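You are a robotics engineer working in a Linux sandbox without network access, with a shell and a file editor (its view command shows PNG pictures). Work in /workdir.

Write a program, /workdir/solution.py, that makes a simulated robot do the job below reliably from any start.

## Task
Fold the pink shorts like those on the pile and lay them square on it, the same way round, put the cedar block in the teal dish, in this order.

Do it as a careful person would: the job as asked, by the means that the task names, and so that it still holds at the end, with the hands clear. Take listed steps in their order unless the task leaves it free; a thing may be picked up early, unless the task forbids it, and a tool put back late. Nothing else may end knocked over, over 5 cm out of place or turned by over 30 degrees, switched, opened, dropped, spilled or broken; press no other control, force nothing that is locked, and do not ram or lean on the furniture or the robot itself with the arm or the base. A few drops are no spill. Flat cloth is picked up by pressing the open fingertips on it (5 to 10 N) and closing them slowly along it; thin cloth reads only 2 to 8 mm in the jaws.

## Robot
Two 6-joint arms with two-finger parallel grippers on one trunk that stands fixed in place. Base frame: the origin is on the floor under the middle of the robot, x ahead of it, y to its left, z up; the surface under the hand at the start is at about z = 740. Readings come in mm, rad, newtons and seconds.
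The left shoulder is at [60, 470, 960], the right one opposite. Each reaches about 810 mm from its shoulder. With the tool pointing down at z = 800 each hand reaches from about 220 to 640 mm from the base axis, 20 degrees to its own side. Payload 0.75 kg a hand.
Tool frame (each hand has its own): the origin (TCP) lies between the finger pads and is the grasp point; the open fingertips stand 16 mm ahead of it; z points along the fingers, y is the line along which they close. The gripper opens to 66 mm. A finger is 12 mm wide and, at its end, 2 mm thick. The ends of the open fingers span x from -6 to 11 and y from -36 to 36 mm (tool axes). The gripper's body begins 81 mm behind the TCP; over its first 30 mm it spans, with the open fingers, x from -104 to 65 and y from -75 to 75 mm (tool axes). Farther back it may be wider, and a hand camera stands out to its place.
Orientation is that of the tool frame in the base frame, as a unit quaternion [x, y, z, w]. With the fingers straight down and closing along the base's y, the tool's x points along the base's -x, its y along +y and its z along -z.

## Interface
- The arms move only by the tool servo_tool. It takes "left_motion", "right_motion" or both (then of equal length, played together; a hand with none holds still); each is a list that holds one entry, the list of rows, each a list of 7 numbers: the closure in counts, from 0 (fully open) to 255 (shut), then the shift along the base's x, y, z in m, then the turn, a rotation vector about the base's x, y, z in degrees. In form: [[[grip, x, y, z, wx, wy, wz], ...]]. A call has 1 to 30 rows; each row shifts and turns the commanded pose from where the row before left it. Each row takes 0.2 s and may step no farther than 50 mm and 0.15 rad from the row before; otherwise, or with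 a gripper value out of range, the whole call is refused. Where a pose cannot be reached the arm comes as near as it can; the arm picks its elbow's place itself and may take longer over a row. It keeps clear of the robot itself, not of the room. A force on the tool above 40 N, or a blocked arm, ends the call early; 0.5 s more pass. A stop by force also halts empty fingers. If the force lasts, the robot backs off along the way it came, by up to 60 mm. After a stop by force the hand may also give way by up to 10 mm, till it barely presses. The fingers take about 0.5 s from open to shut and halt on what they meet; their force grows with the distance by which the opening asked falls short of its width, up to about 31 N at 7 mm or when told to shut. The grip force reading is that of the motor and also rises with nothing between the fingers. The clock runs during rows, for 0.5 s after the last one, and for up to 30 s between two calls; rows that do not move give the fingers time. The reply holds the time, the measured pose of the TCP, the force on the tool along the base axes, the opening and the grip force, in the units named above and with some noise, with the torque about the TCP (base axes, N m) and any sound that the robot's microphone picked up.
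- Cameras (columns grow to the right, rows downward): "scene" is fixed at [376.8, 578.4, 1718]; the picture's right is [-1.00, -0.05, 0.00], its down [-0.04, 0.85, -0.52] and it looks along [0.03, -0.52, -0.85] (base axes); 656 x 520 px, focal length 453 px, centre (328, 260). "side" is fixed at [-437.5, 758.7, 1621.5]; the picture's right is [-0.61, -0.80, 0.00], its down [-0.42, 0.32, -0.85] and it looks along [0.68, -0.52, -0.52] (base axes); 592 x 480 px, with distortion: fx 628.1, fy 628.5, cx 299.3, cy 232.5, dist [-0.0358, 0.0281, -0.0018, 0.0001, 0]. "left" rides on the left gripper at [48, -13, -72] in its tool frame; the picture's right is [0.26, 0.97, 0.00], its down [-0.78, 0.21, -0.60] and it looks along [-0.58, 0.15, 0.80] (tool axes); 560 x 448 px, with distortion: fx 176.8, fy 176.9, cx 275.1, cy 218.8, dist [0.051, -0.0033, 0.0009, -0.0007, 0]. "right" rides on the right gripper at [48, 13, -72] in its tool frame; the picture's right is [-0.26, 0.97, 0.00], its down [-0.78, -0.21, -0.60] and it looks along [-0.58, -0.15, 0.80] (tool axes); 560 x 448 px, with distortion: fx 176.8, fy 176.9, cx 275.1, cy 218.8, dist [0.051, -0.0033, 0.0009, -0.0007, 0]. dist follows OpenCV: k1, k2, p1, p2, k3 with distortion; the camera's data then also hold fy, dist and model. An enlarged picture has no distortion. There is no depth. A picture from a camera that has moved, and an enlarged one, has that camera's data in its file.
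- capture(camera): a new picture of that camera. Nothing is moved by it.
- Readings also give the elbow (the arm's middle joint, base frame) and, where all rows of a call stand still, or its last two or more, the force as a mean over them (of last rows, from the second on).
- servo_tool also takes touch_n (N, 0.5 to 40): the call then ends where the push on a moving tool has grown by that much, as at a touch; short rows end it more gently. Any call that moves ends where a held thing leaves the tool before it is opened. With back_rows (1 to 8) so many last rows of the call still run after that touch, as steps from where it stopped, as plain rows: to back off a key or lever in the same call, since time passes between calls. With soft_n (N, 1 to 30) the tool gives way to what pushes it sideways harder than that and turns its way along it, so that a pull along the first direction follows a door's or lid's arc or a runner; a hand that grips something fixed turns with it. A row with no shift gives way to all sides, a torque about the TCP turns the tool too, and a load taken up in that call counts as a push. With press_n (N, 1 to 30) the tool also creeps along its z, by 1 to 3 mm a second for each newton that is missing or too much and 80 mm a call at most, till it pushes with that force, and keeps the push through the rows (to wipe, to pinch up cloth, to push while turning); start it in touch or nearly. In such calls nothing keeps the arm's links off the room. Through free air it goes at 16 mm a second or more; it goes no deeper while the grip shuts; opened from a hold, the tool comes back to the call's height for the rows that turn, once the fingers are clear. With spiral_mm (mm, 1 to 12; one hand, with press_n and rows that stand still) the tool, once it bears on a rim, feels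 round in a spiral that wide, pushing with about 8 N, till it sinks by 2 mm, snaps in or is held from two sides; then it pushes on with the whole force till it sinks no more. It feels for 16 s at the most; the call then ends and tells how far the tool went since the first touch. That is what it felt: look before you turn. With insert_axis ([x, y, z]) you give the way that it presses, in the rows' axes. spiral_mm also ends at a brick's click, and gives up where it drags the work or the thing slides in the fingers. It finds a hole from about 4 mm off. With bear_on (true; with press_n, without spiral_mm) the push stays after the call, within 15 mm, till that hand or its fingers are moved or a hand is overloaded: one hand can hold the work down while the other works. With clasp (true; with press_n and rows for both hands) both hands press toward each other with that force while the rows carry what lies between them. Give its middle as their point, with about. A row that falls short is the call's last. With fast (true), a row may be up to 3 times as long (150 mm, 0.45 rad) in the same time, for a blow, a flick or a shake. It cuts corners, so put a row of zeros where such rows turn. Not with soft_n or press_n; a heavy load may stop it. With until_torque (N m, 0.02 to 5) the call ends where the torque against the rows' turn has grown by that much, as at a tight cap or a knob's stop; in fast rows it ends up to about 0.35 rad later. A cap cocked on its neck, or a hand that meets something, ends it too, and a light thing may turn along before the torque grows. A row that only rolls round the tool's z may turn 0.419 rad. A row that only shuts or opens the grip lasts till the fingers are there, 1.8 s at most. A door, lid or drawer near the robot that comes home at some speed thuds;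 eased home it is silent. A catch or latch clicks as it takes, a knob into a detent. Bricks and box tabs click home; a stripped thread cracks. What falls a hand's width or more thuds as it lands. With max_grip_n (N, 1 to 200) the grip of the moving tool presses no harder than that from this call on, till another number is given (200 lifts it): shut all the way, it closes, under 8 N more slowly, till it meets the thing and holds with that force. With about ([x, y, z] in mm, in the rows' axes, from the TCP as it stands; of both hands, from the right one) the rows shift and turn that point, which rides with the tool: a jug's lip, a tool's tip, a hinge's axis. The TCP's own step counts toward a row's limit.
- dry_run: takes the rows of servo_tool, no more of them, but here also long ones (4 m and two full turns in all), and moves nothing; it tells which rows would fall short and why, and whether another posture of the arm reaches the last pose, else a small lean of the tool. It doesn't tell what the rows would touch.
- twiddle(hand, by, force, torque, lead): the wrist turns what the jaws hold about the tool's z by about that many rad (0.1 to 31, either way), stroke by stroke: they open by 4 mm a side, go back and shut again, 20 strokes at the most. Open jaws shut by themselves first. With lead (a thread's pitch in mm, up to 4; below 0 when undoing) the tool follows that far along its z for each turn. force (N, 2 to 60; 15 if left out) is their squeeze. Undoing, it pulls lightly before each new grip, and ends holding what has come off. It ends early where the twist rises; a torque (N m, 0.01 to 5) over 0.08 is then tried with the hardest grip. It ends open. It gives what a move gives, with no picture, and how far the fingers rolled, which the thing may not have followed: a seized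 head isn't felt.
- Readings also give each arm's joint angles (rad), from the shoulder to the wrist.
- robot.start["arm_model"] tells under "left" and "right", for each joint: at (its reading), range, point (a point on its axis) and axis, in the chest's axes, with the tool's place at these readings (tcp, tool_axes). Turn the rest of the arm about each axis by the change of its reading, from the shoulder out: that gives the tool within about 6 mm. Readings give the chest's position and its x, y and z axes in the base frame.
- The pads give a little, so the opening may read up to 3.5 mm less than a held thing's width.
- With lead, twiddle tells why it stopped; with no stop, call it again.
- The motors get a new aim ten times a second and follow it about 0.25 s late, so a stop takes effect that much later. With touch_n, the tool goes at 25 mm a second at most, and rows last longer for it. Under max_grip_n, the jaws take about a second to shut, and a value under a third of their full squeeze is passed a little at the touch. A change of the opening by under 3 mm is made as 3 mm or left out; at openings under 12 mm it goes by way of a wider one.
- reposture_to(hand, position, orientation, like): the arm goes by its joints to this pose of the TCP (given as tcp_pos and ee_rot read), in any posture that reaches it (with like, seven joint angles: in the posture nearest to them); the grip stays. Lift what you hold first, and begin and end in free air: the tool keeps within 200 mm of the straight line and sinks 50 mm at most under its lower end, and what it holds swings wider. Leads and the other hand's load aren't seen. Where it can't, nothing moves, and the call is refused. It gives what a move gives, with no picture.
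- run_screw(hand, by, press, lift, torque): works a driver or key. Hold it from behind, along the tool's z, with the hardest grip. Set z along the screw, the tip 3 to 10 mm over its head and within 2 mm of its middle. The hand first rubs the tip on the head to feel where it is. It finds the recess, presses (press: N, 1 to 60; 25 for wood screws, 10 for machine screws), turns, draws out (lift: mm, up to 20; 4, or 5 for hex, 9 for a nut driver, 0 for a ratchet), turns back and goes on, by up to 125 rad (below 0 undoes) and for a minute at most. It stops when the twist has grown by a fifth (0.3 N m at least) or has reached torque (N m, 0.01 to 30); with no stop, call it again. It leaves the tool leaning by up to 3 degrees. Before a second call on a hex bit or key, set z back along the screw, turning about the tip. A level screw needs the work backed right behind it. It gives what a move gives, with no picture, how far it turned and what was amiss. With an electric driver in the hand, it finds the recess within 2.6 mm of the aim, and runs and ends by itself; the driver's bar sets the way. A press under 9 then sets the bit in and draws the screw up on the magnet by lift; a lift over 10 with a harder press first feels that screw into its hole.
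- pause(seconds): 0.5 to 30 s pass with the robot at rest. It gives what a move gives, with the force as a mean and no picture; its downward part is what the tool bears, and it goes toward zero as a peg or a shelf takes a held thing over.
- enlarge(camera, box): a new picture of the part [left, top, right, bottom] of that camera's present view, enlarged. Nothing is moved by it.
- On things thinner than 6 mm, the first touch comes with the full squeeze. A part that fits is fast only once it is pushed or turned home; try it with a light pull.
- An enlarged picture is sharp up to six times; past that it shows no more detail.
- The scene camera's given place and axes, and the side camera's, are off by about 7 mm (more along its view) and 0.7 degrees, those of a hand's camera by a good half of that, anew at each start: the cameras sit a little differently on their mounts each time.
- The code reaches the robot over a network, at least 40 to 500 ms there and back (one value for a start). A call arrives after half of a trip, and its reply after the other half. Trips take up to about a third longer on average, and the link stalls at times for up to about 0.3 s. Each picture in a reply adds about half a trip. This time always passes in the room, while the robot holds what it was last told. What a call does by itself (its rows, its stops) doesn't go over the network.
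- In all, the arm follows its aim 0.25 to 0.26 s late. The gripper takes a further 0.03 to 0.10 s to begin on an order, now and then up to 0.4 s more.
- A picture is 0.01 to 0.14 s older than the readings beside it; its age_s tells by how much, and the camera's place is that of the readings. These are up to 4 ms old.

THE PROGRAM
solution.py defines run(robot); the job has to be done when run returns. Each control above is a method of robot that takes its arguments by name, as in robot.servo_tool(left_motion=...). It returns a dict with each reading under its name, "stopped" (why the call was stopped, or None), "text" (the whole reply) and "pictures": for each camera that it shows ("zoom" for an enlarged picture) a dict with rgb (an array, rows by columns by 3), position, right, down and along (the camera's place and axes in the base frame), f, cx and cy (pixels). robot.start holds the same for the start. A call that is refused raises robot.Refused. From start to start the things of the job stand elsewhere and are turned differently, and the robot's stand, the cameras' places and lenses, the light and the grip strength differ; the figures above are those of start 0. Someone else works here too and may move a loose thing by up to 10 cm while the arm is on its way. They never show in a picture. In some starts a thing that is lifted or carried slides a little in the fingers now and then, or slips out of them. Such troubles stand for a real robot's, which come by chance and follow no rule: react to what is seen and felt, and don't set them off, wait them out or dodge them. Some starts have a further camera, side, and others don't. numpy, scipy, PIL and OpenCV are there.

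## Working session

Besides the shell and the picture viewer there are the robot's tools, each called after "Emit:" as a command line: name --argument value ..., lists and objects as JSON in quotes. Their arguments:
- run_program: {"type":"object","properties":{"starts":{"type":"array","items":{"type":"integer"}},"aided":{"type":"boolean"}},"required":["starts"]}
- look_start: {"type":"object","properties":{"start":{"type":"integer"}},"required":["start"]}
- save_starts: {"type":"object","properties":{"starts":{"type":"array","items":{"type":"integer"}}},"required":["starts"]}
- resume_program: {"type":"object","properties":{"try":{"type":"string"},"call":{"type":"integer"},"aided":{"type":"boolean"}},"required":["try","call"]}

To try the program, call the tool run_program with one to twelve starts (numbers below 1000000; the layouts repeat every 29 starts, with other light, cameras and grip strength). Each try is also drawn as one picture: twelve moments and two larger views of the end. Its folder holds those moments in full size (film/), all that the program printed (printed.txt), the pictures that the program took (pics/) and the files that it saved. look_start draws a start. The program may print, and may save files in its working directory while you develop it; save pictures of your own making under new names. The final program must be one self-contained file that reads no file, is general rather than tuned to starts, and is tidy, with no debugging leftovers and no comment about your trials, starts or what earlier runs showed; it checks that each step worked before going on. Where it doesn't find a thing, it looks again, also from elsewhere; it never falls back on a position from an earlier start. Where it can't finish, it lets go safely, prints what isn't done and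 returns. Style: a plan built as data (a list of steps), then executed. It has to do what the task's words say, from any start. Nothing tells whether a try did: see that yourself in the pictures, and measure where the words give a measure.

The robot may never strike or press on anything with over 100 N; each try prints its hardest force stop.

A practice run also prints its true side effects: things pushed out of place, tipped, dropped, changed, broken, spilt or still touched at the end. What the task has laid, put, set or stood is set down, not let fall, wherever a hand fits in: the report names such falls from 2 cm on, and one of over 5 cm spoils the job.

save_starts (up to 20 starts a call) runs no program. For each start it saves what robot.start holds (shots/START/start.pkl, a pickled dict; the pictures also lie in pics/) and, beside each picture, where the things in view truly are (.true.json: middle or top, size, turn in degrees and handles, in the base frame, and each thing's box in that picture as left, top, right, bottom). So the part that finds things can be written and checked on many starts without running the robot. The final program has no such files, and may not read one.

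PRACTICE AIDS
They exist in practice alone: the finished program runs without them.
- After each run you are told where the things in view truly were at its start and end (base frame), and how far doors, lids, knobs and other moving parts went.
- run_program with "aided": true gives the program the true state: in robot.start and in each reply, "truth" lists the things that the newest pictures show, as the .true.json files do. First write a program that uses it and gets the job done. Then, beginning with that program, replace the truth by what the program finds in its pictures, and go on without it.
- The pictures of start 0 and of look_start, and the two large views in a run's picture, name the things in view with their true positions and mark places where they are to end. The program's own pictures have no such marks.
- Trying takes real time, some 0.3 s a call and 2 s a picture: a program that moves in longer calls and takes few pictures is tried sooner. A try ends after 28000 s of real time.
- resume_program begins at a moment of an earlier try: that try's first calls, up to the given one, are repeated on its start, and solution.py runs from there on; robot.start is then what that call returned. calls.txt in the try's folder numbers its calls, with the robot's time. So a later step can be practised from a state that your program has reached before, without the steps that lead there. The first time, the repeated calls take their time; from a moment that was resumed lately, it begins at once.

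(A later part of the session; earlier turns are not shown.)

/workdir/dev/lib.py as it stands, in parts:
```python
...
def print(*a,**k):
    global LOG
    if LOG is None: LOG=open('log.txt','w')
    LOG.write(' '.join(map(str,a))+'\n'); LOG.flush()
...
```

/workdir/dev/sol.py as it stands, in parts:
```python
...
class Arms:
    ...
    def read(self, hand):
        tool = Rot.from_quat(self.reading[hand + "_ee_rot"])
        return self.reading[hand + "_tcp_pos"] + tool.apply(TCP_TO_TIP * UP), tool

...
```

```bash
cd /workdir && cat runs/021_start10/log.txt | cut -c1-260
```

```text
T {'left': 2, 'shift': 6, 'keep': 0.5, 'rho': 170, 'depth': 10, 'depth1': 15, 'mid': 180, 'inward': 110, 'bias': -3, 'taut': 2, 'outer': 240, 'phi': 3, 'taut2': -3, 'least': 13, 'spread': 55, 'open1': 22, 'iron1': 45, 'first': 66, 'far': 325, 'iron2': 15, 'ope
STEP survey W=1
1 survey:485 t=1.6 l[332,207,1060] e[2,-3,0] F[8,-9,3] w=66.0 g=0.1 a[-0.1,0.2,0.3] tilt=-0.1 r[331,-210,1053] e[1,0,-7] F[1,1,-5] w=66.0 g=0.1 a[-1.0,0.6,0.1] tilt=-1.0 
 FIND DISH [524.3,337.3,14.2] err[-6.7,1.3,0.2] 0.86 0.96 l[-0.3,-0.1,0.1,-0.8,0.5,-2.0]off[2,-2,0]
STEP centre_shorts W=18
 CAL [711.7,-57.2,0.2] [-6,3] left[-2.0,-0.2,-1.3,-0.8,-3.1,2.6] right[-1.7,1.0,-3.2,1.0,-2.8,4.6] scene[0.3,0.3,0.1,0.3,-0.5,-7.3] side[0.3,-0.4,-0.1,-2.5,0.8,-3.3] [[2,-1,0],[3,1,0]]
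9 slide:497 t=8.1 l[470,124,852] e[-3,2,0] F[-11,9,0] w=66.0 g=0.1 a[-0.2,0.2,0.3] tilt=-0.2 r[471,-240,853] e[-3,-2,1] F[-9,-4,1] w=66.0 g=0.0 a[-0.5,0.2,-0.2] tilt=-0.5 
10 press:397 t=9.3 l[471,123,759] e[-2,1,5] F[2,-2,4] w=66.0 g=0.0 a[-0.5,-0.1,0.3] tilt=-0.5 r[475,-238,759] e[1,1,5] F[1,2,3] w=66.0 g=0.0 a[-0.1,-0.5,-0.1] tilt=-0.1 
11 press:400 t=10.5 l[472,121,743] e[-2,0,10] F[-8,6,13] w=66.0 g=0.0 a[-0.6,-0.1,0.0] tilt=-0.6 r[475,-238,742] e[1,0,9] F[-2,0,12] w=66.0 g=0.1 a[0.0,-0.9,0.1] tilt=0.0 
12 slide:500 t=13.2 l[429,232,743] e[-1,-13,10] F[7,-8,8] w=65.1 g=0.1 a[-1.6,-1.4,-1.4] tilt=-1.7 r[474,-128,743] e[7,-7,10] F[-8,-9,12] w=66.0 g=0.0 a[0.4,-1.2,-0.7] tilt=0.2 
13 slide:501 t=14.2 l[430,249,775] e[-10,4,-8] F[1,-1,-7] w=66.0 g=0.1 a[0.5,1.4,0.2] tilt=0.6 r[469,-125,765] e[-8,-4,-18] F[1,1,-7] w=66.0 g=0.0 a[-1.4,1.3,-0.0] tilt=-1.3 
14 see_flat:505 t=16.4 l[332,209,1054] e[2,-1,-6] F[2,-1,-5] w=66.0 g=0.1 a[0.4,0.7,0.2] tilt=0.4 r[332,-210,1054] e[2,0,-6] F[1,0,-6] w=66.0 g=0.2 a[-0.9,0.3,-0.1] tilt=-0.9 
 FIND SHORTS [686.9,88.2,8.3]  0.87 0.82 l[0.1,0.4,-0.6,2.8,0.4,-6.3]off[-2,2,3] r[-0.0,-0.1,0.1,-0.8,-1.9,0.2]off[2,1,-5]
STEP join_legs W=94
 n: gaps [31.  29.5];
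19 slide:497 t=21.2 l[277,190,858] e[1,1,6] F[2,0,3] w=66.0 g=0.1 a[-0.3,-0.8,0.1] tilt=-0.4 r[321,-133,854] e[0,-9,2] F[-6,-7,1] w=66.0 g=0.0 a[-0.7,-0.3,-0.2] tilt=-0.7 
20 press:397 t=22.4 l[276,190,763] e[0,1,8] F[1,-2,4] w=66.0 g=0.0 a[-0.3,-0.8,0.3] tilt=-0.4 r[324,-127,759] e[2,-3,4] F[0,0,4] w=66.0 g=0.1 a[-0.1,-0.6,-0.4] tilt=-0.2 
21 press:400 t=23.6 l[277,190,744] e[1,2,11] F[0,2,15] w=66.0 g=0.1 a[-0.3,-0.8,0.3] tilt=-0.4 r[321,-124,743] e[1,-3,9] F[-6,-8,17] w=66.0 g=0.0 a[0.2,-0.7,-0.2] tilt=0.0 
22 slide:500 t=25.0 l[286,146,744] e[3,6,10] F[-4,10,15] w=66.0 g=0.1 a[-0.2,-0.5,1.0] tilt=-0.3 r[322,-81,743] e[9,-7,9] F[-4,-12,14] w=66.0 g=0.1 a[0.3,-1.1,-1.2] tilt=0.1 
23 slide:501 t=26.0 l[287,147,776] e[-6,7,-8] F[0,-1,-8] w=66.0 g=0.0 a[1.1,0.6,0.0] tilt=1.2 r[317,-82,772] e[-6,-7,-12] F[1,2,-6] w=66.0 g=0.1 a[-1.5,0.3,0.0] tilt=-1.4 
STEP take_middle W=134
24 take_middle:537 t=28.0 l[564,146,890] e[-5,5,-2] F[-9,7,2] w=66.0 g=0.0 a[-0.3,1.0,-0.2] tilt=-0.4 r[289,-1,870] e[0,-4,-2] F[-7,-14,-1] w=66.0 g=0.0 a[-0.5,-0.7,0.1] tilt=-0.6 
 FIND JOINED [701.5,76.9,5.8,46.3,10.8,-7.1,-10.1]  0.88 0.73 l[0.2,-0.5,-0.2,-1.2,-0.8,-0.7]off[2,-3,-1] r[-0.0,0.6,-0.1,0.4,-4.8,-8.3]off[-5,5,1]
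 slit 51.9 6.0
29 press:397 t=33.4 l[633,71,759] e[-4,4,-3] F[-13,12,6] w=66.0 g=0.0 a[-0.1,0.8,-0.2] tilt=-0.2 r[287,29,757] e[1,-3,3] F[1,3,3] w=66.0 g=0.1 a[-0.3,-0.5,-0.0] tilt=-0.3 
30 press:400 t=34.6 l[640,66,745] e[0,2,10] F[-11,11,11] w=66.0 g=0.1 a[-0.6,-0.4,-0.3] tilt=-0.5 r[289,34,743] e[3,-1,16] F[-4,-12,19] w=66.0 g=0.0 a[0.7,-1.0,-0.1] tilt=0.6 
 SNAP pressed 31 [[240,-242,742],[178,281,741],[667,271,744],[713,-121,749]] [697,74,743] 766.0
32 shut:403 t=37.3 l[640,64,745] e[0,0,10] F[-8,7,10] w=6.3 g=18.1 a[-0.6,-0.6,-0.6] tilt=-0.4 r[291,37,744] e[6,3,16] F[-3,-7,16] w=3.9 g=28.2 a[1.2,-1.3,-0.4] tilt=1.1 
33 take_middle:555 t=38.9 l[631,74,749] e[-10,3,-22] F[15,-14,-10] w=6.0 g=17.4 a[0.7,1.5,-0.7] tilt=0.4 r[298,29,829] e[-3,-6,-21] F[3,3,-7] w=3.9 g=28.2 a[-2.2,0.2,0.1] tilt=-2.2 
 n: retreat [38 36];
 SNAP test 39 [[222,-188,751],[178,223,753],[663,245,746],[704,-92,750]] [684,73,760] 849.0
STEP halve W=283
40 halve:588 t=44.1 l[573,-81,962] e[-6,-1,-10] F[-9,13,2] w=6.0 g=17.6 a[0.3,0.5,-0.7] tilt=-48.1 r[259,-196,1036] e[4,4,-2] F[6,10,1] w=3.9 g=28.5 a[-0.2,0.1,0.0] tilt=-20.1 
 SNAP hang 41 [[178,-272,816],[187,-219,785],[592,-97,774],[615,-122,804]] [603,-52,955] 1055.0
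42 halve:594 t=48.0 l[601,198,760] e[-5,-5,6] F[0,-1,4] w=6.0 g=17.0 a[-1.3,-0.4,-0.8] tilt=-3.1 r[256,172,755] e[1,-6,1] F[-7,-15,8] w=3.9 g=28.4 a[-0.7,-0.4,-0.4] tilt=31.3 
43 halve:596 t=49.0 l[601,202,757] e[-4,-2,3] F[-2,0,2] w=21.9 g=0.0 a[-0.5,-0.2,-1.0] tilt=-2.4 r[256,174,755] e[1,-4,1] F[-2,-4,5] w=21.6 g=0.0 a[-0.3,-0.5,-0.6] tilt=31.7 
44 halve:598 t=50.2 l[600,231,753] e[-7,-5,-7] F[8,-6,-1] w=22.2 g=0.7 a[-0.5,1.0,-1.2] tilt=1.6 r[261,219,759] e[6,-4,3] F[-5,-10,9] w=21.6 g=0.0 a[-0.4,-0.6,-1.2] tilt=47.5 
45 halve:599 t=51.4 l[598,225,851] e[-8,4,-19] F[1,-1,-7] w=21.9 g=0.1 a[0.5,1.9,-0.9] tilt=2.4 r[254,206,845] e[-1,-2,-21] F[8,18,-5] w=21.9 g=0.0 a[-1.7,0.0,-0.7] tilt=46.3 
STEP see_halved W=499
46 see_halved:609 t=55.1 l[371,231,1053] e[1,1,-7] F[0,0,-5] w=63.3 g=0.1 a[0.3,0.9,0.2] tilt=0.3 r[351,-400,1080] e[1,0,0] F[-2,0,-5] w=66.0 g=0.0 a[0.0,0.4,-0.3] tilt=0.0 
 FIND HALVED [656.8,256.9,-1.4,-15.0,-9.5]  0.81 0.77 l[-0.5,0.8,0.1,0.1,-0.6,2.8]off[4,1,-4]
STEP fetch_pile W=508
 SNAP halved 50 [[181,-27,758],[178,-30,737],[628,107,741],[660,56,748]] [640,234,744] 777.0
51 see_pile:616 t=58.5 r[354,-458,1081] e[4,2,1] F[11,-1,4] w=66.0 g=0.1 a[0.4,0.1,-0.3] tilt=0.4 
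 FIND PILE [408.0,-549.1,4.6] err[-2.0,-0.1,-0.4] 0.92 0.99 r[0.1,-0.4,0.4,-1.9,-0.3,-3.1]off[1,0,-2]
 goal [420.0,-200.0]
 n: shove [ 408.  -549.1    4.6] way [  6.  174.5   3.2] u -14;
55 shove:642 t=63.8 r[404,-718,742] e[-3,4,-7] F[11,-11,-7] w=0.0 g=21.9 a[1.7,0.8,-0.7] tilt=29.8 
56 shove:645 t=66.4 r[418,-543,747] e[-4,-2,-4] F[9,-7,-8] w=0.0 g=22.5 a[0.9,0.7,-0.7] tilt=28.9 
57 shove:647 t=68.0 r[425,-571,894] e[-2,3,-7] F[1,0,-6] w=0.0 g=22.2 a[1.5,0.9,-0.4] tilt=29.6 
58 see_pile:616 t=70.0 r[404,-375,1081] e[0,0,1] F[-9,-2,-6] w=66.0 g=0.1 a[0.4,-0.3,0.1] tilt=0.4 
 FIND PILE [418.4,-382.3,5.7] err[-2.6,-0.3,-0.3] 0.94 0.99 r[0.1,-0.0,0.0,-1.8,-0.2,-2.6]off[1,0,-2]
 n: shove [ 418.4 -382.3    5.7] way [  1.6 182.3   5.3] u -11;
62 shove:642 t=75.0 r[421,-554,749] e[-3,1,0] F[6,-4,-3] w=0.0 g=22.5 a[0.8,0.2,-0.1] tilt=28.8 
63 shove:645 t=77.8 r[434,-370,747] e[-7,-4,-2] F[-4,-1,-2] w=0.0 g=21.5 a[0.1,0.9,-0.6] tilt=28.3 
64 shove:647 t=79.4 r[445,-394,892] e[-2,4,-7] F[1,1,-7] w=0.0 g=21.9 a[0.6,1.3,-0.4] tilt=28.8 
65 see_pile:616 t=81.3 r[409,-199,1077] e[-1,1,-3] F[-10,-8,-8] w=66.0 g=0.0 a[-0.1,-0.2,0.4] tilt=-0.1 
 FIND PILE [422.9,-210.2,8.5] err[-4.1,-0.2,-0.5] 0.92 0.99 r[-0.2,-0.2,0.6,-1.3,0.9,-2.0]off[3,0,-2]
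STEP cross_fold W=553
69 cross_fold:678 t=86.2 l[391,-18,928] e[-3,4,-2] F[-9,10,0] w=63.3 g=0.0 a[0.5,1.5,-0.4] tilt=-1.4 r[433,-269,933] e[1,0,3] F[4,2,3] w=66.0 g=0.0 a[0.7,1.2,-0.2] tilt=1.1 
 FIND PILE [422.4,-209.6,8.9] err[-4.6,0.4,-0.1] 0.89 0.94 l[-0.4,0.6,0.9,2.4,4.7,-0.5]off[4,-3,4] r[1.4,0.3,0.3,3.7,-2.6,0.1]off[-7,0,-6]
74 cross_fold:684 t=90.8 l[378,294,900] e[-1,0,0] F[10,-2,-5] w=63.3 g=0.2 a[-0.5,1.9,-0.3] tilt=-1.9 r[371,30,898] e[-2,-3,-2] F[-10,-17,-3] w=66.0 g=0.0 a[0.0,1.0,0.9] tilt=-8.9 
 FIND HALVED [657.2,254.8,-1.4,-1.5,-37.3]  0.78 0.64 l[0.5,0.6,0.4,2.2,-2.6,-5.1]off[1,3,-2] r[1.0,0.7,0.3,1.9,-3.5,4.7]off[-3,4,-11]
79 press:397 t=95.3 l[380,182,766] e[-7,1,6] F[-5,4,5] w=63.3 g=0.0 a[-0.1,1.6,-0.9] tilt=-1.6 r[376,19,758] e[2,-3,3] F[0,2,3] w=66.0 g=0.1 a[0.3,0.4,-0.0] tilt=0.4 
80 press:400 t=96.5 l[390,175,755] e[-2,-4,16] F[-9,7,23] w=65.1 g=0.0 a[-1.4,0.1,-1.7] tilt=0.1 r[378,22,745] e[5,-2,12] F[-3,-6,16] w=66.0 g=0.1 a[0.9,0.0,-0.1] tilt=0.1 
 SNAP pressed2 81 [[183,-24,759],[181,-30,739],[628,107,741],[661,56,748]] [640,234,744] 774.0
82 shut:403 t=99.5 l[398,177,755] e[7,-1,16] F[2,2,18] w=10.5 g=25.1 a[-1.5,-0.1,-0.1] tilt=0.3 r[377,26,745] e[4,2,13] F[6,8,13] w=7.5 g=23.0 a[1.5,-0.2,0.3] tilt=-0.1 
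83 cross_fold:711 t=100.7 l[382,180,795] e[-4,3,-5] F[9,-4,-7] w=6.6 g=14.7 a[0.0,2.2,-0.4] tilt=-2.2 r[371,22,780] e[-4,-6,-20] F[4,7,-7] w=6.9 g=21.4 a[-1.3,2.0,0.2] tilt=-2.1 
 SNAP test2 85 [[200,-23,758],[197,-37,741],[604,90,741],[624,33,748]] [629,213,751] 814.0
86 cross_fold:713 t=103.2 l[386,178,1051] e[-1,2,-10] F[1,-1,-7] w=6.3 g=13.7 a[0.9,3.1,-0.9] tilt=21.9 r[375,32,1038] e[0,4,-23] F[1,4,-6] w=6.6 g=20.4 a[-1.8,2.0,0.6] tilt=-35.1 
87 cross_fold:716 t=106.5 l[595,-103,1029] e[-1,1,-12] F[-7,7,6] w=6.3 g=13.9 a[1.5,2.6,-0.6] tilt=73.1 r[615,-253,1034] e[-1,0,-7] F[-13,-5,-4] w=6.6 g=20.2 a[0.1,2.1,0.6] tilt=-42.9 
 SNAP hang2 89 [[615,-308,855],[630,-328,853],[659,-259,776],[703,-231,797]] [653,-83,776] 1052.0
 RESULT hang2 HR,HL,WL,WR,S [[309,-285,83],[321,-307,81],[360,-243,4],[408,-222,25],[382,-68,4]] 280.0 pile [427,-210] 9.0
90 cross_fold:718 t=110.5 l[317,-144,799] e[10,6,5] F[3,-2,5] w=5.4 g=28.0 a[0.1,0.5,-0.2] tilt=9.5 r[332,-298,800] e[5,0,6] F[2,0,3] w=6.3 g=19.1 a[1.0,0.2,0.0] tilt=-9.9 
 SNAP laid2 91 [[507,-321,773],[514,-351,787],[588,-255,755],[584,-229,796]] [560,-63,776] 823.0
 RESULT laid2 HR,HL,WL,WR,S [[201,-281,1],[203,-311,15],[291,-228,-17],[291,-202,24],[293,-34,4]] 51.0 pile [427,-210] 9.0
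92 cross_fold:721 t=112.7 l[318,-143,798] e[10,7,4] F[-1,4,1] w=26.4 g=0.0 a[0.2,0.6,-0.1] tilt=9.4 r[329,-299,799] e[2,-1,5] F[0,0,2] w=26.4 g=0.2 a[0.8,0.7,0.1] tilt=-9.4 
93 cross_fold:722 t=114.0 l[260,-151,793] e[-5,5,-3] F[-6,11,3] w=26.4 g=0.1 a[0.6,1.0,-0.7] tilt=-10.9 r[282,-306,801] e[-2,-2,5] F[-6,-4,2] w=26.4 g=0.0 a[0.5,0.9,0.1] tilt=10.8 
94 cross_fold:723 t=115.2 l[261,-98,859] e[-3,3,-12] F[6,-13,-5] w=26.4 g=0.0 a[1.1,1.6,-0.4] tilt=-11.5 r[280,-307,892] e[-4,-2,-4] F[-1,0,-7] w=26.4 g=0.0 a[0.0,1.9,0.2] tilt=11.9 
95 cross_fold:724 t=118.4 l[295,418,1001] e[-5,-2,1] F[0,-2,-7] w=66.0 g=0.1 a[-0.8,0.6,0.0] tilt=-0.8 r[365,-199,1102] e[2,0,2] F[-11,-9,-8] w=66.0 g=0.0 a[0.0,-0.2,0.2] tilt=-0.0 
 SNAP end 97 [[506,-321,773],[515,-351,786],[588,-255,754],[586,-231,793]] [560,-62,774] 817.0
 RESULT end HR,HL,WL,WR,S [[201,-281,1],[205,-312,14],[292,-228,-18],[294,-204,21],[295,-33,2]] 45.0 pile [426,-210] 9.0
 FIND PACKET [444.3,-224.5,9.5] err[18.3,-14.5,0.5] 0.84 0.79 r[0.1,-0.8,0.7,-1.2,0.5,-3.3]off[1,0,-1]
STEP return_pile W=965
 n: shove [ 422.4 -209.6    8.9] way [  -7.2 -169.8   -2.1] u 36;
101 shove:642 t=124.1 r[432,-38,747] e[0,-4,-2] F[-8,-15,4] w=0.0 g=21.5 a[-0.6,-0.4,0.4] tilt=-19.6 
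102 shove:645 t=126.7 r[428,-219,739] e[-5,1,-10] F[10,11,-9] w=0.0 g=22.0 a[-0.5,0.4,1.3] tilt=-28.4 
103 shove:647 t=128.3 r[429,-179,885] e[1,-2,-14] F[2,2,-6] w=0.0 g=22.1 a[-1.3,0.8,0.4] tilt=-29.2 
104 see_pile:616 t=130.1 r[410,-381,1073] e[5,-2,-7] F[1,-1,-4] w=66.0 g=0.0 a[-0.5,0.7,-0.0] tilt=-0.5 
 FIND PACKET [451.6,-395.7,10.0] err[19.6,-15.7,-0.0] 0.83 0.74 r[0.1,-0.7,0.4,-2.5,0.3,-2.4]off[1,-2,-2]
 n: shove [ 429.5 -380.9    9.4] way [ -21.6 -168.1   -4.8] u 57;
108 shove:642 t=135.0 r[455,-206,740] e[-3,-4,-9] F[11,10,-7] w=0.0 g=21.5 a[-0.8,0.3,0.2] tilt=-28.7 
109 shove:645 t=137.6 r[448,-386,748] e[-4,2,-4] F[10,7,-6] w=0.0 g=21.9 a[0.2,0.5,0.8] tilt=-27.8 
110 shove:647 t=139.2 r[447,-350,895] e[-1,-4,-7] F[2,1,-6] w=0.0 g=21.5 a[-0.4,1.0,0.5] tilt=-28.3 
111 see_pile:616 t=141.0 r[402,-549,1077] e[4,0,-3] F[-3,1,-5] w=66.0 g=0.0 a[0.4,0.4,-0.3] tilt=0.4 
 FIND PACKET [443.2,-565.1,7.0] err[19.2,-18.1,0.0] 0.83 0.75 r[0.7,-0.9,0.4,-2.4,-1.7,-2.5]off[-1,-1,-4]
 SNAP final 115 [[500,-662,773],[508,-692,786],[582,-598,748],[584,-576,792]] [565,-406,773] 818.0
 RESULT final HR,HL,WL,WR,S [[200,-282,1],[205,-313,14],[290,-228,-24],[294,-207,20],[296,-36,1]] 46.0 pile [424,-547] 7.0
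```

```bash
cd /workdir && cat > dev/hs.py <<'E'
import sys,glob,re,json,numpy as np
# halving statistics per try: retreat, widths, distance between the hem corners and waist corners
for run in sys.argv[1:]:
    for f in sorted(glob.glob(f'/workdir/runs/{run}_start*/log.txt'),key=lambda f:int(f.split('start')[1].split('/')[0])):
        s=f.split('start')[1].split('/')[0]; L=open(f).read().split('\n')
        ret=[l[l.index('['):].strip(';') for l in L if 'retreat' in l]
        w=[re.findall(r' w=([\d.]+)',l) for l in L if ' halve:' in l][:2]
        h=[l for l in L if l.startswith(' SNAP halved')]
        if not h: print(run,s,*ret,'-'); continue
        t=h[0].split(); C=np.array(json.loads(t[3])); S=json.loads(t[4])
        print(run,s,*ret,'w',*[x[-1] for x in w],'dH',(C[0]-C[1])[:2],'dW',(C[3]-C[2])[:2],'H',C[0][:2],'S',S[:2])
E
python3 dev/hs.py 018 019 020 021
```

```text
018 0 w 65.9 3.8 dH [5 7] dW [ 37 -52] H [188 -49] S [666, 221]
018 3 w 66.0 3.5 dH [15  2] dW [ 23 -17] H [204 -59] S [673, 219]
018 5 w 66.1 4.6 dH [ 25 -13] dW [26 13] H [212 -73] S [676, 216]
018 7 -
018 10 w 66.0 3.0 dH [ -70 -226] dW [-38  -6] H [203 -71] S [649, 227]
018 19 -
018 21 w 66.0 3.6 dH [ 141 -125] dW [128 -34] H [ 308 -163] S [674, 196]
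018 23 w 66.0 3.4 dH [ 24 -20] dW [21  6] H [174 -61] S [636, 149]
018 26 -
018 28 w 65.9 4.3 dH [-18   3] dW [ -7 -10] H [197 -66] S [672, 227]
018 33 w 66.0 3.9 dH [ 16 -17] dW [ 73 -98] H [194 -78] S [655, 230]
018 37 w 66.0 5.2 dH [ 4 -4] dW [4 9] H [185 -50] S [662, 219]
019 0 [36 27] w 65.9 4.2 dH [ 27 -15] dW [22 13] H [213 -82] S [665, 227]
019 3 [36 36] w 66.0 3.5 dH [17 -9] dW [21  9] H [207 -69] S [673, 225]
019 5 [36 48] w 66.1 4.2 dH [-1  5] dW [ 50 -42] H [194 -67] S [673, 212]
019 7 [ 9 42] w 65.9 2.9 dH [ -89 -194] dW [-41 -36] H [192 -81] S [638, 237]
019 10 [33 48] w 66.0 3.6 dH [ 11 -25] dW [34 42] H [208 -72] S [657, 196]
019 19 [ 3 42] w 66.0 3.1 dH [ -66 -193] dW [-36   0] H [225 -71] S [668, 246]
019 21 [21 33] w 66.0 3.6 dH [ 20 -33] dW [28  8] H [ 198 -106] S [672, 182]
019 23 [27 33] w 66.0 3.6 dH [ 34 -35] dW [35 32] H [182 -77] S [669, 148]
019 26 [36 33] w 66.0 4.3 dH [ 18 -29] dW [17  2] H [197 -91] S [647, 232]
019 28 [48 51] w 65.9 4.3 dH [-7  2] dW [ -6 -10] H [194 -57] S [668, 225]
019 33 [42 24] w 66.0 4.1 dH [ 14 -11] dW [ 25 -10] H [205 -73] S [666, 231]
019 37 [33 45] w 66.0 3.8 dH [ 39 -21] dW [ 61 -36] H [213 -72] S [660, 225]
020 0 [36 33] -
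020 3 -
020 5 [33 45] -
020 7 -
020 10 -
020 19 -
020 21 [24 36] -
020 23 [21 33] -
020 26 [36 48] -
020 28 -
020 33 [48 27] -
020 37 [33 36] -
021 0 [18 -2] [ 2 28] [20 44] w 5.0 4.8 dH [-3 13] dW [ 46 -68] H [169   5] S [675, 218]
021 3 [36 42] w 3.7 3.7 dH [ 27 -11] dW [ 62 -62] H [195 -43] S [671, 218]
021 5 [28 36] w 4.2 4.2 dH [-9 23] dW [ 79 -72] H [197 -51] S [682, 209]
021 7 [18 30] w 3.4 3.4 dH [-52  -5] dW [  5 -11] H [178 -27] S [647, 255]
021 10 [38 36] w 3.9 3.9 dH [3 3] dW [ 32 -51] H [181 -27] S [640, 234]
021 19 [ 6 38] [30 32] w 4.3 4.3 dH [15 -5] dW [ 28 -44] H [196  -7] S [619, 248]
021 21 [20 30] w 3.9 3.9 dH [ 11 -11] dW [ 46 -68] H [177 -20] S [677, 194]
021 23 [26 30] w 3.6 3.6 dH [ 35 -13] dW [34 -2] H [181 -40] S [669, 139]
021 26 [ 0 56] [38 52] w 6.4 6.0 dH [ -2 -14] dW [10  4] H [176 -63] S [655, 215]
021 28 [68 22] w 3.1 3.1 dH [ 131 -137] dW [128 -44] H [ 307 -160] S [671, 236]
021 33 [38 30] w 3.9 4.1 dH [ 8 11] dW [17  5] H [213 -54] S [667, 255]
021 37 [30 40] w 5.0 5.0 dH [ 4 -1] dW [ 69 -44] H [188 -58] S [654, 237]
```

```bash
cd /workdir && grep -h '!!' runs/021_start{7,19,3,0}/log.txt | cut -c1-700; diff <(sed -n '/def halve/,/def lifted/p' dev/p3_019.py) <(sed -n '/def halve/,/def lifted/p' dev/p3.py); head -c 1500 runs/021_start7/calls.txt
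```

```text
30 press:400 t=36.0 l[646,72,749] e[0,0,14] F[-13,12,14] w=65.9 g=0.1 a[-0.4,-0.7,-0.7] tilt=-0.3 r[302,43,743] e[1,0,16] F[-8,-16,19] w=65.9 g=0.1 a[1.2,-0.7,0.0] tilt=1.2 !! left hand out of reach, approached as far as the arm can: row 3 (row 3: joint 2 at its end (1 is at the shoulder); short by 5.0 mm and 0.0 rad)
56 shove:645 t=70.3 r[367,-539,742] e[-12,-46,-9] F[-3,1,2] w=0.0 g=0.1 a[-0.8,0.2,-3.1] tilt=27.3 !! stopped in row 8 (right hand): the force on the tool passed its limit at 40 N (t
42 spread_legs:568 t=47.3 r[290,48,753] e[3,-41,-3] F[-9,-18,2] w=24.4 g=0.2 a[-0.1,-0.3,-0.2] tilt=-0.1 !! right hand out of reach, approached as far as the arm can: row 1 (row 1: the arm would meet the other arm; short by 5.0 mm and 0.0 rad)
66 press:400 t=76.0 l[627,47,757] e[0,0,22] F[-5,3,12] w=65.8 g=0.6 a[-0.3,-1.0,-1.4] tilt=-0.1 r[298,22,745] e[-2,8,18] F[-7,-11,21] w=66.0 g=0.1 a[0.8,-0.3,-0.2] tilt=0.8 !! left hand out of reach, approached as far as the arm can: row 3 (row 3: joint 2 at its end (1 is at the shoulder); short by 8.0 mm and 0.0 rad)
92 shove:645 t=111.7 r[391,-654,747] e[-14,-111,-2] F[-7,5,4] w=0.0 g=0.1 a[-2.0,-1.2,-5.6] tilt=25.8 !! stopped in row 9 (right hand): the force on the tool passed its limit at 40 N (t
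82 cross_fold:699 t=122.2 l[407,177,752] e[3,-3,14] F[0,1,2] w=36.1 g=1.3 a[-1.7,0.5,0.3] tilt=-0.4 r[386,7,744] e[-1,3,12] F[11,16,2] w=35.2 g=1.8 a[1.5,0.6,0.1] tilt=0.7 !! stopped in row 2 (right hand): the held thing left the tool; the commanded pose 
29 press:397 t=29.7 l[603,93,789] e[-11,8,29] F[18,-15,-4] w=65.9 g=0.1 a[0.9,1.1,-0.3] tilt=0.7 r[247,94,821] e[4,-2,65] F[-7,-13,1] w=65.9 g=0.0 a[1.3,-1.5,0.4] tilt=1.3 !! stopped in row 4 (right hand): the force on the tool passed its limit at 40 N (tright hand out of reach, approached as far as the arm can: row 3 (row 3: joint 2 at its end (1 is at the shoulder); short by 7.0 mm and 0.0 rad)
77 spread_legs:568 t=77.4 r[241,88,767] e[3,-29,11] F[-15,-33,7] w=24.1 g=0.1 a[1.6,-0.3,-0.2] tilt=1.6 !! right hand out of reach, approached as far as the arm can: row 2 (row 2: joint 2 at its end (1 is at the shoulder); short by 17.0 mm and 0.0 rad)
78 spread_legs:569 t=78.5 l[612,81,764] e[0,2,-90] F[3,-1,4] w=65.9 g=0.0 a[0.3,0.8,-0.3] tilt=0.4 r[236,78,767] e[-5,-11,-119] F[-9,-21,3] w=24.1 g=0.1 a[-11.8,4.4,-0.1] tilt=1.8 !! stopped in row 3 (right hand): the force on the tool passed its limit at 40 N (t
164 cross_fold:722 t=189.5 l[245,-168,790] e[51,27,-6] F[0,6,1] w=26.0 g=0.0 a[8.0,-15.6,0.1] tilt=7.5 r[282,-330,800] e[23,15,4] F[-6,-4,2] w=26.5 g=0.1 a[5.2,-10.5,0.6] tilt=-1.7 !! left hand out of reach, approached as far as the arm can: row 1 (row 1: the arm would meet the robot's body; short by 16.0 mm and 0.07 rad)
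2,35c2,4
<         """Take the middle line at both ends, lift till the halves hang together, and lay them down sideways."""
<         arms = self.arms
<         spots = self.middle_spots(self.middle.at(NEAR_PINCH, 0, CLOTH), self.middle.at(FAR_PINCH, 0, CLOTH))
<         arms.move({LEFT: (spots[LEFT][0] + [-70, 60, 150], spots[LEFT][1]),
<                    RIGHT: (spots[RIGHT][0] + [15, -25, 130], spots[RIGHT][1])})
<         pose = self.eyes.sight(JOINED, HANDS)
<         if pose is None:
<             raise Failed("the shorts are not to be seen with their legs together")
<         seam = JOINED.place(pose, [(u, 0, 2) for u in np.arange(FAR_PINCH, -150, -3)])
<         far = seam[np.argmax(np.linalg.norm((seam - SHOULDER[LEFT])[:, :2], axis=1) < 702)]
<         near = JOINED.place(pose, (NEAR_PINCH, 0, 2))
<         line = Frame(near[0], near[1], heading(far - near))
<         slit = find_slit(self.eyes.pictures[1], line) or 0.0
<         near = line.at(max(0, 228 - near[0]), slit, CLOTH)
<         note("gap", 0, near, far)
<         edges = self.leg_edges(self.eyes.pictures, line)
<         spots = self.middle_spots(near + T["bias"] * line.v, far - 3 * line.v)
<         arms.press(spots)
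<         note("snap", "pressed")
<         arms.shut(HANDS, T["rows1"], T["force1"])
<         span = np.linalg.norm(arms.tip(LEFT) - arms.tip(RIGHT)) + T["taut"]
< 
<         def carry(near, far, left_roll=0.0, right_roll=0.0):
<             near, far = np.array(near, float), np.array(far, float)
<             far = near + span * (far - near) / np.linalg.norm(far - near)
<             now = Frame(0, 0, heading(far - near))
<             return {hand: (tip, within_reach(hand, tip, turn(-roll, now.u) * turn(now.yaw - line.yaw) * spots[hand][1], now.u, now.v))
<                     for hand, tip, roll in ((LEFT, far, left_roll), (RIGHT, near, right_roll))}
< 
<         arms.move(carry(at_height(near + [5, 0, 0], 850), at_height(far, 805)), step=25)
<         note("n:", f"retreat {edges - self.leg_edges(self.eyes.look(HANDS), line)};")
<         note("snap", "test")
<         if arms.width(RIGHT) < 2.6 or arms.width(LEFT) < 1.0:
<             raise Failed("legs")
---
>         """Lift till the halves hang together, and lay them down sideways."""
>         arms, carry = self.arms, self.carry
>         near, far = (self.spots[hand][0] for hand in (RIGHT, LEFT))
38d6
<         roll = T["roll"]
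40,41c8,9
<                   carry(at_height(near + [25, 0, 0], 1045), at_height(far, 975), roll / 2),
<                   carry(*(start + [0, 0, 35]), roll, 20), step=35)
---
>                   carry(at_height(near + [25, 0, 0], 1045), at_height(far, 975), 22),
>                   carry(*(start + [0, 0, 35]), 45, 20), step=35)
45,47c13,20
<         arms.move(*(carry(*(start + np.array([across, across, down]) * (end - start)), left * roll / 45, right) for across, down, left, right in T["lay"]), step=T["lay_step"])
<         arms.grip(HANDS, 36)
<         arms.move(self.lifted(HANDS, [0, 12, 12]), self.lifted(HANDS, [0, 0, 110]))
---
>         arms.move(*(carry(*(start + share * (end - start)), left, right) for share, left, right in
>                     ((0, 45, 20), (0.3, 45, 20), (0.6, 35, 15), (0.85, 28, 0), (1, 24, 0))), step=44)
>         arms.grip(HANDS, T["open1"])
>         if T["iron1"]:
>             arms.move(carry(*(end + [[0, T["iron1"], 2], [0, 0.7 * T["iron1"], 6]]), 24, 0), step=20)
>             arms.move(self.lifted(HANDS, [0, -15, 110]))
>         else:
>             arms.move(self.lifted(HANDS, [0, 12, 12]), self.lifted(HANDS, [0, 0, 110]))
1 1.3 s servo_tool
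2 1.5 s capture
3 1.9 s capture
4 2.3 s capture
5 2.8 s capture
6 5.1 s capture
7 5.5 s capture
8 6.0 s capture
9 8.8 s servo_tool
10 10.1 s servo_tool
11 11.4 s servo_tool
12 12.9 s servo_tool
13 14.0 s servo_tool
14 16.3 s servo_tool
15 16.4 s capture
16 16.8 s capture
17 17.2 s capture
18 17.7 s capture
19 21.4 s servo_tool
20 22.7 s servo_tool
21 24.0 s servo_tool
22 25.5 s servo_tool
23 26.6 s servo_tool
24 28.6 s servo_tool
25 28.8 s capture
26 29.2 s capture
27 29.6 s capture
28 30.0 s capture
29 34.5 s servo_tool
30 36.0 s servo_tool
31 36.1 s capture
32 39.1 s servo_tool
33 41.0 s servo_tool
34 41.2 s capture
35 41.6 s capture
36 42.1 s capture
37 42.5 s capture
38 43.0 s capture
39 43.2 s capture
40 47.3 s servo_tool
41 47.5 s capture
42 51.4 s servo_tool
43 52.5 s servo_tool
44 53.8 s servo_tool
45 55.1 s servo_tool
46 58.9 s servo_tool
47 59.0 s capture
48 59.5 s capture
49 59.9 s capture
50 61.5 s capture
51 62.7 s servo_tool
52 62.9 s capture
53 63.3 s capture
54 63.8 s capture
55 68.0 s servo_tool
56 70.3 s servo_tool
57 72.0 s servo_tool
58 73.9 s servo_tool
59 74.2 s capture
60 74.7 s capture
61 75.1 s capture
62 79.1 s servo_tool
63 82.0 s servo_tool
64 83.7 s servo_tool
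65 85.6 s servo_tool
66 85.8 s capture
67 86.2 s capture
68 86.6 s capture
69 91.0 s servo_tool
70 92.3 s servo_tool
71 94.0 s servo_tool
72 96.1 s servo_tool
73 96.3 s capture
74 96.7 s capture
75 97.2 s capture
76 101.4 s servo_tool
77 103.0 s servo_tool
78 104.7 s servo
```

```bash
cd /workdir && python3 dev/mv.py right 4 400 021 pressed,test 19 28 10 7 && cp dev/v.png dev/v1.png; ls runs/021_start19 runs/021_start19/pics | head -40
```

```text
runs/021_start19:
calls.txt
film
film.png
log.txt
pics
printed.txt
solution.py
state.json

runs/021_start19/pics:
000_left.json
000_left.png
000_right.json
000_right.png
000_scene.json
000_scene.png
000_side.json
000_side.png
002_left.json
002_left.png
003_right.json
003_right.png
004_scene.json
004_scene.png
005_side.json
005_side.png
006_left.json
006_left.png
007_scene.json
007_scene.png
008_side.json
008_side.png
017_left.json
017_left.png
018_right.json
018_right.png
019_scene.json
019_scene.png
020_side.json
```

```bash
cd /workdir && sed -n '/^29 /,/^46 /p' runs/021_start7/log.txt | grep -v SNAP | cut -c1-230; echo; sed -n '/^66 /,/^78 /p' runs/021_start19/log.txt | grep -v SNAP| cut -c1-230;  echo; sed -n '/^164 /,/^166 /p' runs/021_start0/log.txt | cut -c1-230; cat runs/021_start7/printed.txt | head; grep -rh "commanded" runs/*/printed.txt runs/*/log.txt | grep -o "the commanded.*" | sort | uniq -c | sort -rn | head
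```

```text
29 press:397 t=34.5 l[638,79,755] e[-5,4,-7] F[-14,12,6] w=65.9 g=0.0 a[0.5,0.6,-0.1] tilt=0.4 r[300,39,759] e[-1,-2,5] F[1,3,4] w=65.9 g=0.1 a[0.8,-0.3,0.3] tilt=0.7 
30 press:400 t=36.0 l[646,72,749] e[0,0,14] F[-13,12,14] w=65.9 g=0.1 a[-0.4,-0.7,-0.7] tilt=-0.3 r[302,43,743] e[1,0,16] F[-8,-16,19] w=65.9 g=0.1 a[1.2,-0.7,0.0] tilt=1.2 !! left hand out of reach, approached as far as the arm c
32 shut:403 t=39.1 l[647,71,749] e[1,0,0] F[1,0,8] w=4.5 g=31.5 a[-0.2,-0.2,0.2] tilt=-0.5 r[304,46,743] e[2,3,0] F[-2,-6,15] w=3.6 g=27.9 a[0.2,-0.2,-0.2] tilt=1.4 
33 take_middle:555 t=41.0 l[643,76,749] e[-7,-3,-21] F[14,-13,-5] w=4.5 g=31.5 a[0.8,0.9,-0.5] tilt=-1.3 r[313,36,814] e[-3,-8,-36] F[1,1,-7] w=3.5 g=27.8 a[-2.9,1.2,-0.1] tilt=1.2 
 n: retreat [18 30];
STEP halve W=303
40 halve:588 t=47.3 l[568,-84,954] e[-6,-2,-20] F[-11,16,1] w=4.5 g=31.2 a[0.9,1.3,-0.7] tilt=-47.6 r[258,-197,1020] e[3,3,-18] F[6,11,1] w=3.4 g=27.7 a[-1.1,0.8,-0.5] tilt=-20.7 
42 halve:594 t=51.4 l[598,192,755] e[-2,-11,1] F[2,-2,6] w=4.8 g=32.6 a[-1.2,-0.2,-0.6] tilt=-5.0 r[257,177,749] e[2,-1,-5] F[0,-5,10] w=3.4 g=27.3 a[-0.6,0.1,-0.4] tilt=29.4 
43 halve:596 t=52.5 l[598,198,751] e[-2,-6,-3] F[0,-1,5] w=22.1 g=0.4 a[-0.5,0.2,-0.4] tilt=-4.4 r[256,180,751] e[1,2,-3] F[-3,-8,9] w=21.6 g=0.1 a[0.0,-0.1,-0.4] tilt=30.0 
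44 halve:598 t=53.8 l[596,225,752] e[-4,-11,-8] F[8,-6,-2] w=22.1 g=1.1 a[-0.5,0.4,-0.4] tilt=-0.5 r[259,222,753] e[4,-1,-3] F[-4,-13,13] w=21.7 g=0.1 a[-0.2,0.0,-0.4] tilt=45.8 
45 halve:599 t=55.1 l[597,225,844] e[-4,4,-26] F[0,1,-7] w=21.8 g=0.0 a[1.2,2.2,0.1] tilt=0.8 r[250,203,832] e[-5,-5,-34] F[8,20,-6] w=22.4 g=0.0 a[-2.0,0.8,0.0] tilt=44.0 
STEP see_halved W=505
46 see_halved:609 t=58.9 l[372,231,1043] e[2,1,-17] F[0,1,-6] w=65.9 g=0.0 a[1.5,1.4,-0.0] tilt=1.5 r[348,-398,1061] e[-2,2,-19] F[0,0,-5] w=65.9 g=0.0 a[-0.5,1.8,-0.4] tilt=-0.5 

66 press:400 t=76.0 l[627,47,757] e[0,0,22] F[-5,3,12] w=65.8 g=0.6 a[-0.3,-1.0,-1.4] tilt=-0.1 r[298,22,745] e[-2,8,18] F[-7,-11,21] w=66.0 g=0.1 a[0.8,-0.3,-0.2] tilt=0.8 !! left hand out of reach, approached as far as the arm c
68 shut:403 t=81.8 l[631,50,757] e[4,3,0] F[0,-1,10] w=4.0 g=28.9 a[-0.6,-0.5,0.4] tilt=-0.6 r[305,22,745] e[7,1,-1] F[-3,-6,18] w=4.6 g=9.0 a[0.7,-0.7,-0.0] tilt=1.4 
69 take_middle:555 t=83.4 l[628,52,757] e[-2,-2,-13] F[8,-9,2] w=3.9 g=28.3 a[-0.4,0.2,-0.3] tilt=-2.4 r[311,11,811] e[-3,-9,-39] F[2,3,-7] w=4.3 g=8.0 a[-2.5,1.4,-0.1] tilt=-2.3 
 n: retreat [30 32];
STEP halve W=662
76 halve:588 t=89.1 l[550,-90,955] e[-7,-2,-22] F[-10,18,1] w=3.8 g=28.7 a[0.6,1.8,-0.4] tilt=-46.3 r[260,-201,1019] e[5,-1,-19] F[7,10,-1] w=4.3 g=7.8 a[-0.9,0.7,-0.2] tilt=-20.5 
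78 halve:594 t=93.2 l[577,184,749] e[-6,-16,-5] F[3,-4,2] w=3.9 g=29.2 a[-1.0,0.4,-0.9] tilt=-5.3 r[264,176,751] e[9,-2,-3] F[-3,-10,13] w=4.3 g=7.5 a[0.4,-0.5,-0.5] tilt=30.3 

164 cross_fold:722 t=189.5 l[245,-168,790] e[51,27,-6] F[0,6,1] w=26.0 g=0.0 a[8.0,-15.6,0.1] tilt=7.5 r[282,-330,800] e[23,15,4] F[-6,-4,2] w=26.5 g=0.1 a[5.2,-10.5,0.6] tilt=-1.7 !! left hand out of reach, approached as far as t
165 cross_fold:723 t=190.7 l[235,-118,858] e[-9,-6,-7] F[2,-17,-5] w=26.5 g=0.1 a[-0.0,0.5,-0.7] tilt=7.1 r[280,-331,892] e[-1,-1,-7] F[0,1,-6] w=26.5 g=0.0 a[-0.5,1.0,-0.1] tilt=-0.5 
166 cross_fold:724 t=194.0 l[292,411,1006] e[-8,-9,6] F[-1,0,-7] w=65.9 g=0.0 a[-0.4,-0.7,0.3] tilt=-0.4 r[310,-205,1097] e[4,-1,-3] F[-8,-8,-7] w=63.6 g=0.0 a[-1.1,0.5,0.1] tilt=-1.0 
Not done: fetch_pile
     12 the commanded pose is now the  
      9 the commanded pose is now the 
      4 the commanded pose now lies on the row's line, as far along as th
      4 the commanded pose i
      4 the commanded pose 
      2 the commanded pose is now the measured right hand out of reach, approached as far as the arm can: row 12 (row 12: joint 5 at its end (1 is at the shoulder); short by 18.0 mm and 0.087 rad)
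      2 the commanded pose is now the measured 
      2 the commanded p left hand out of reach, approached as far as the arm can: row 1 (row 1: the arm would meet the other arm; short by 21.0 mm and 0.0 rad) | right hand out of reach, approached as far as the arm can: row 1 (row 1: the arm would meet the other arm; short by 20.0 mm and 0.0 rad)
      2 the commanded  left hand out of reach, approached as far as the arm can: row 5 (row 5: the arm would meet the other arm; short by 19.0 mm and 0.087 rad) | right hand out of reach, approached as far as the arm can: row 5 (row 5: the arm would meet the other arm; short by 18.0 mm and 0.0 rad)
      1 the commanded pose now lies on the row's line, as far along as the tool got [349.9, -151.2, 758.7] [-0.002, 1.0, -0.001, -0.001] F [2.9, 3.9, 1.2] w 65.9 0.0 wall 13.8 []
```

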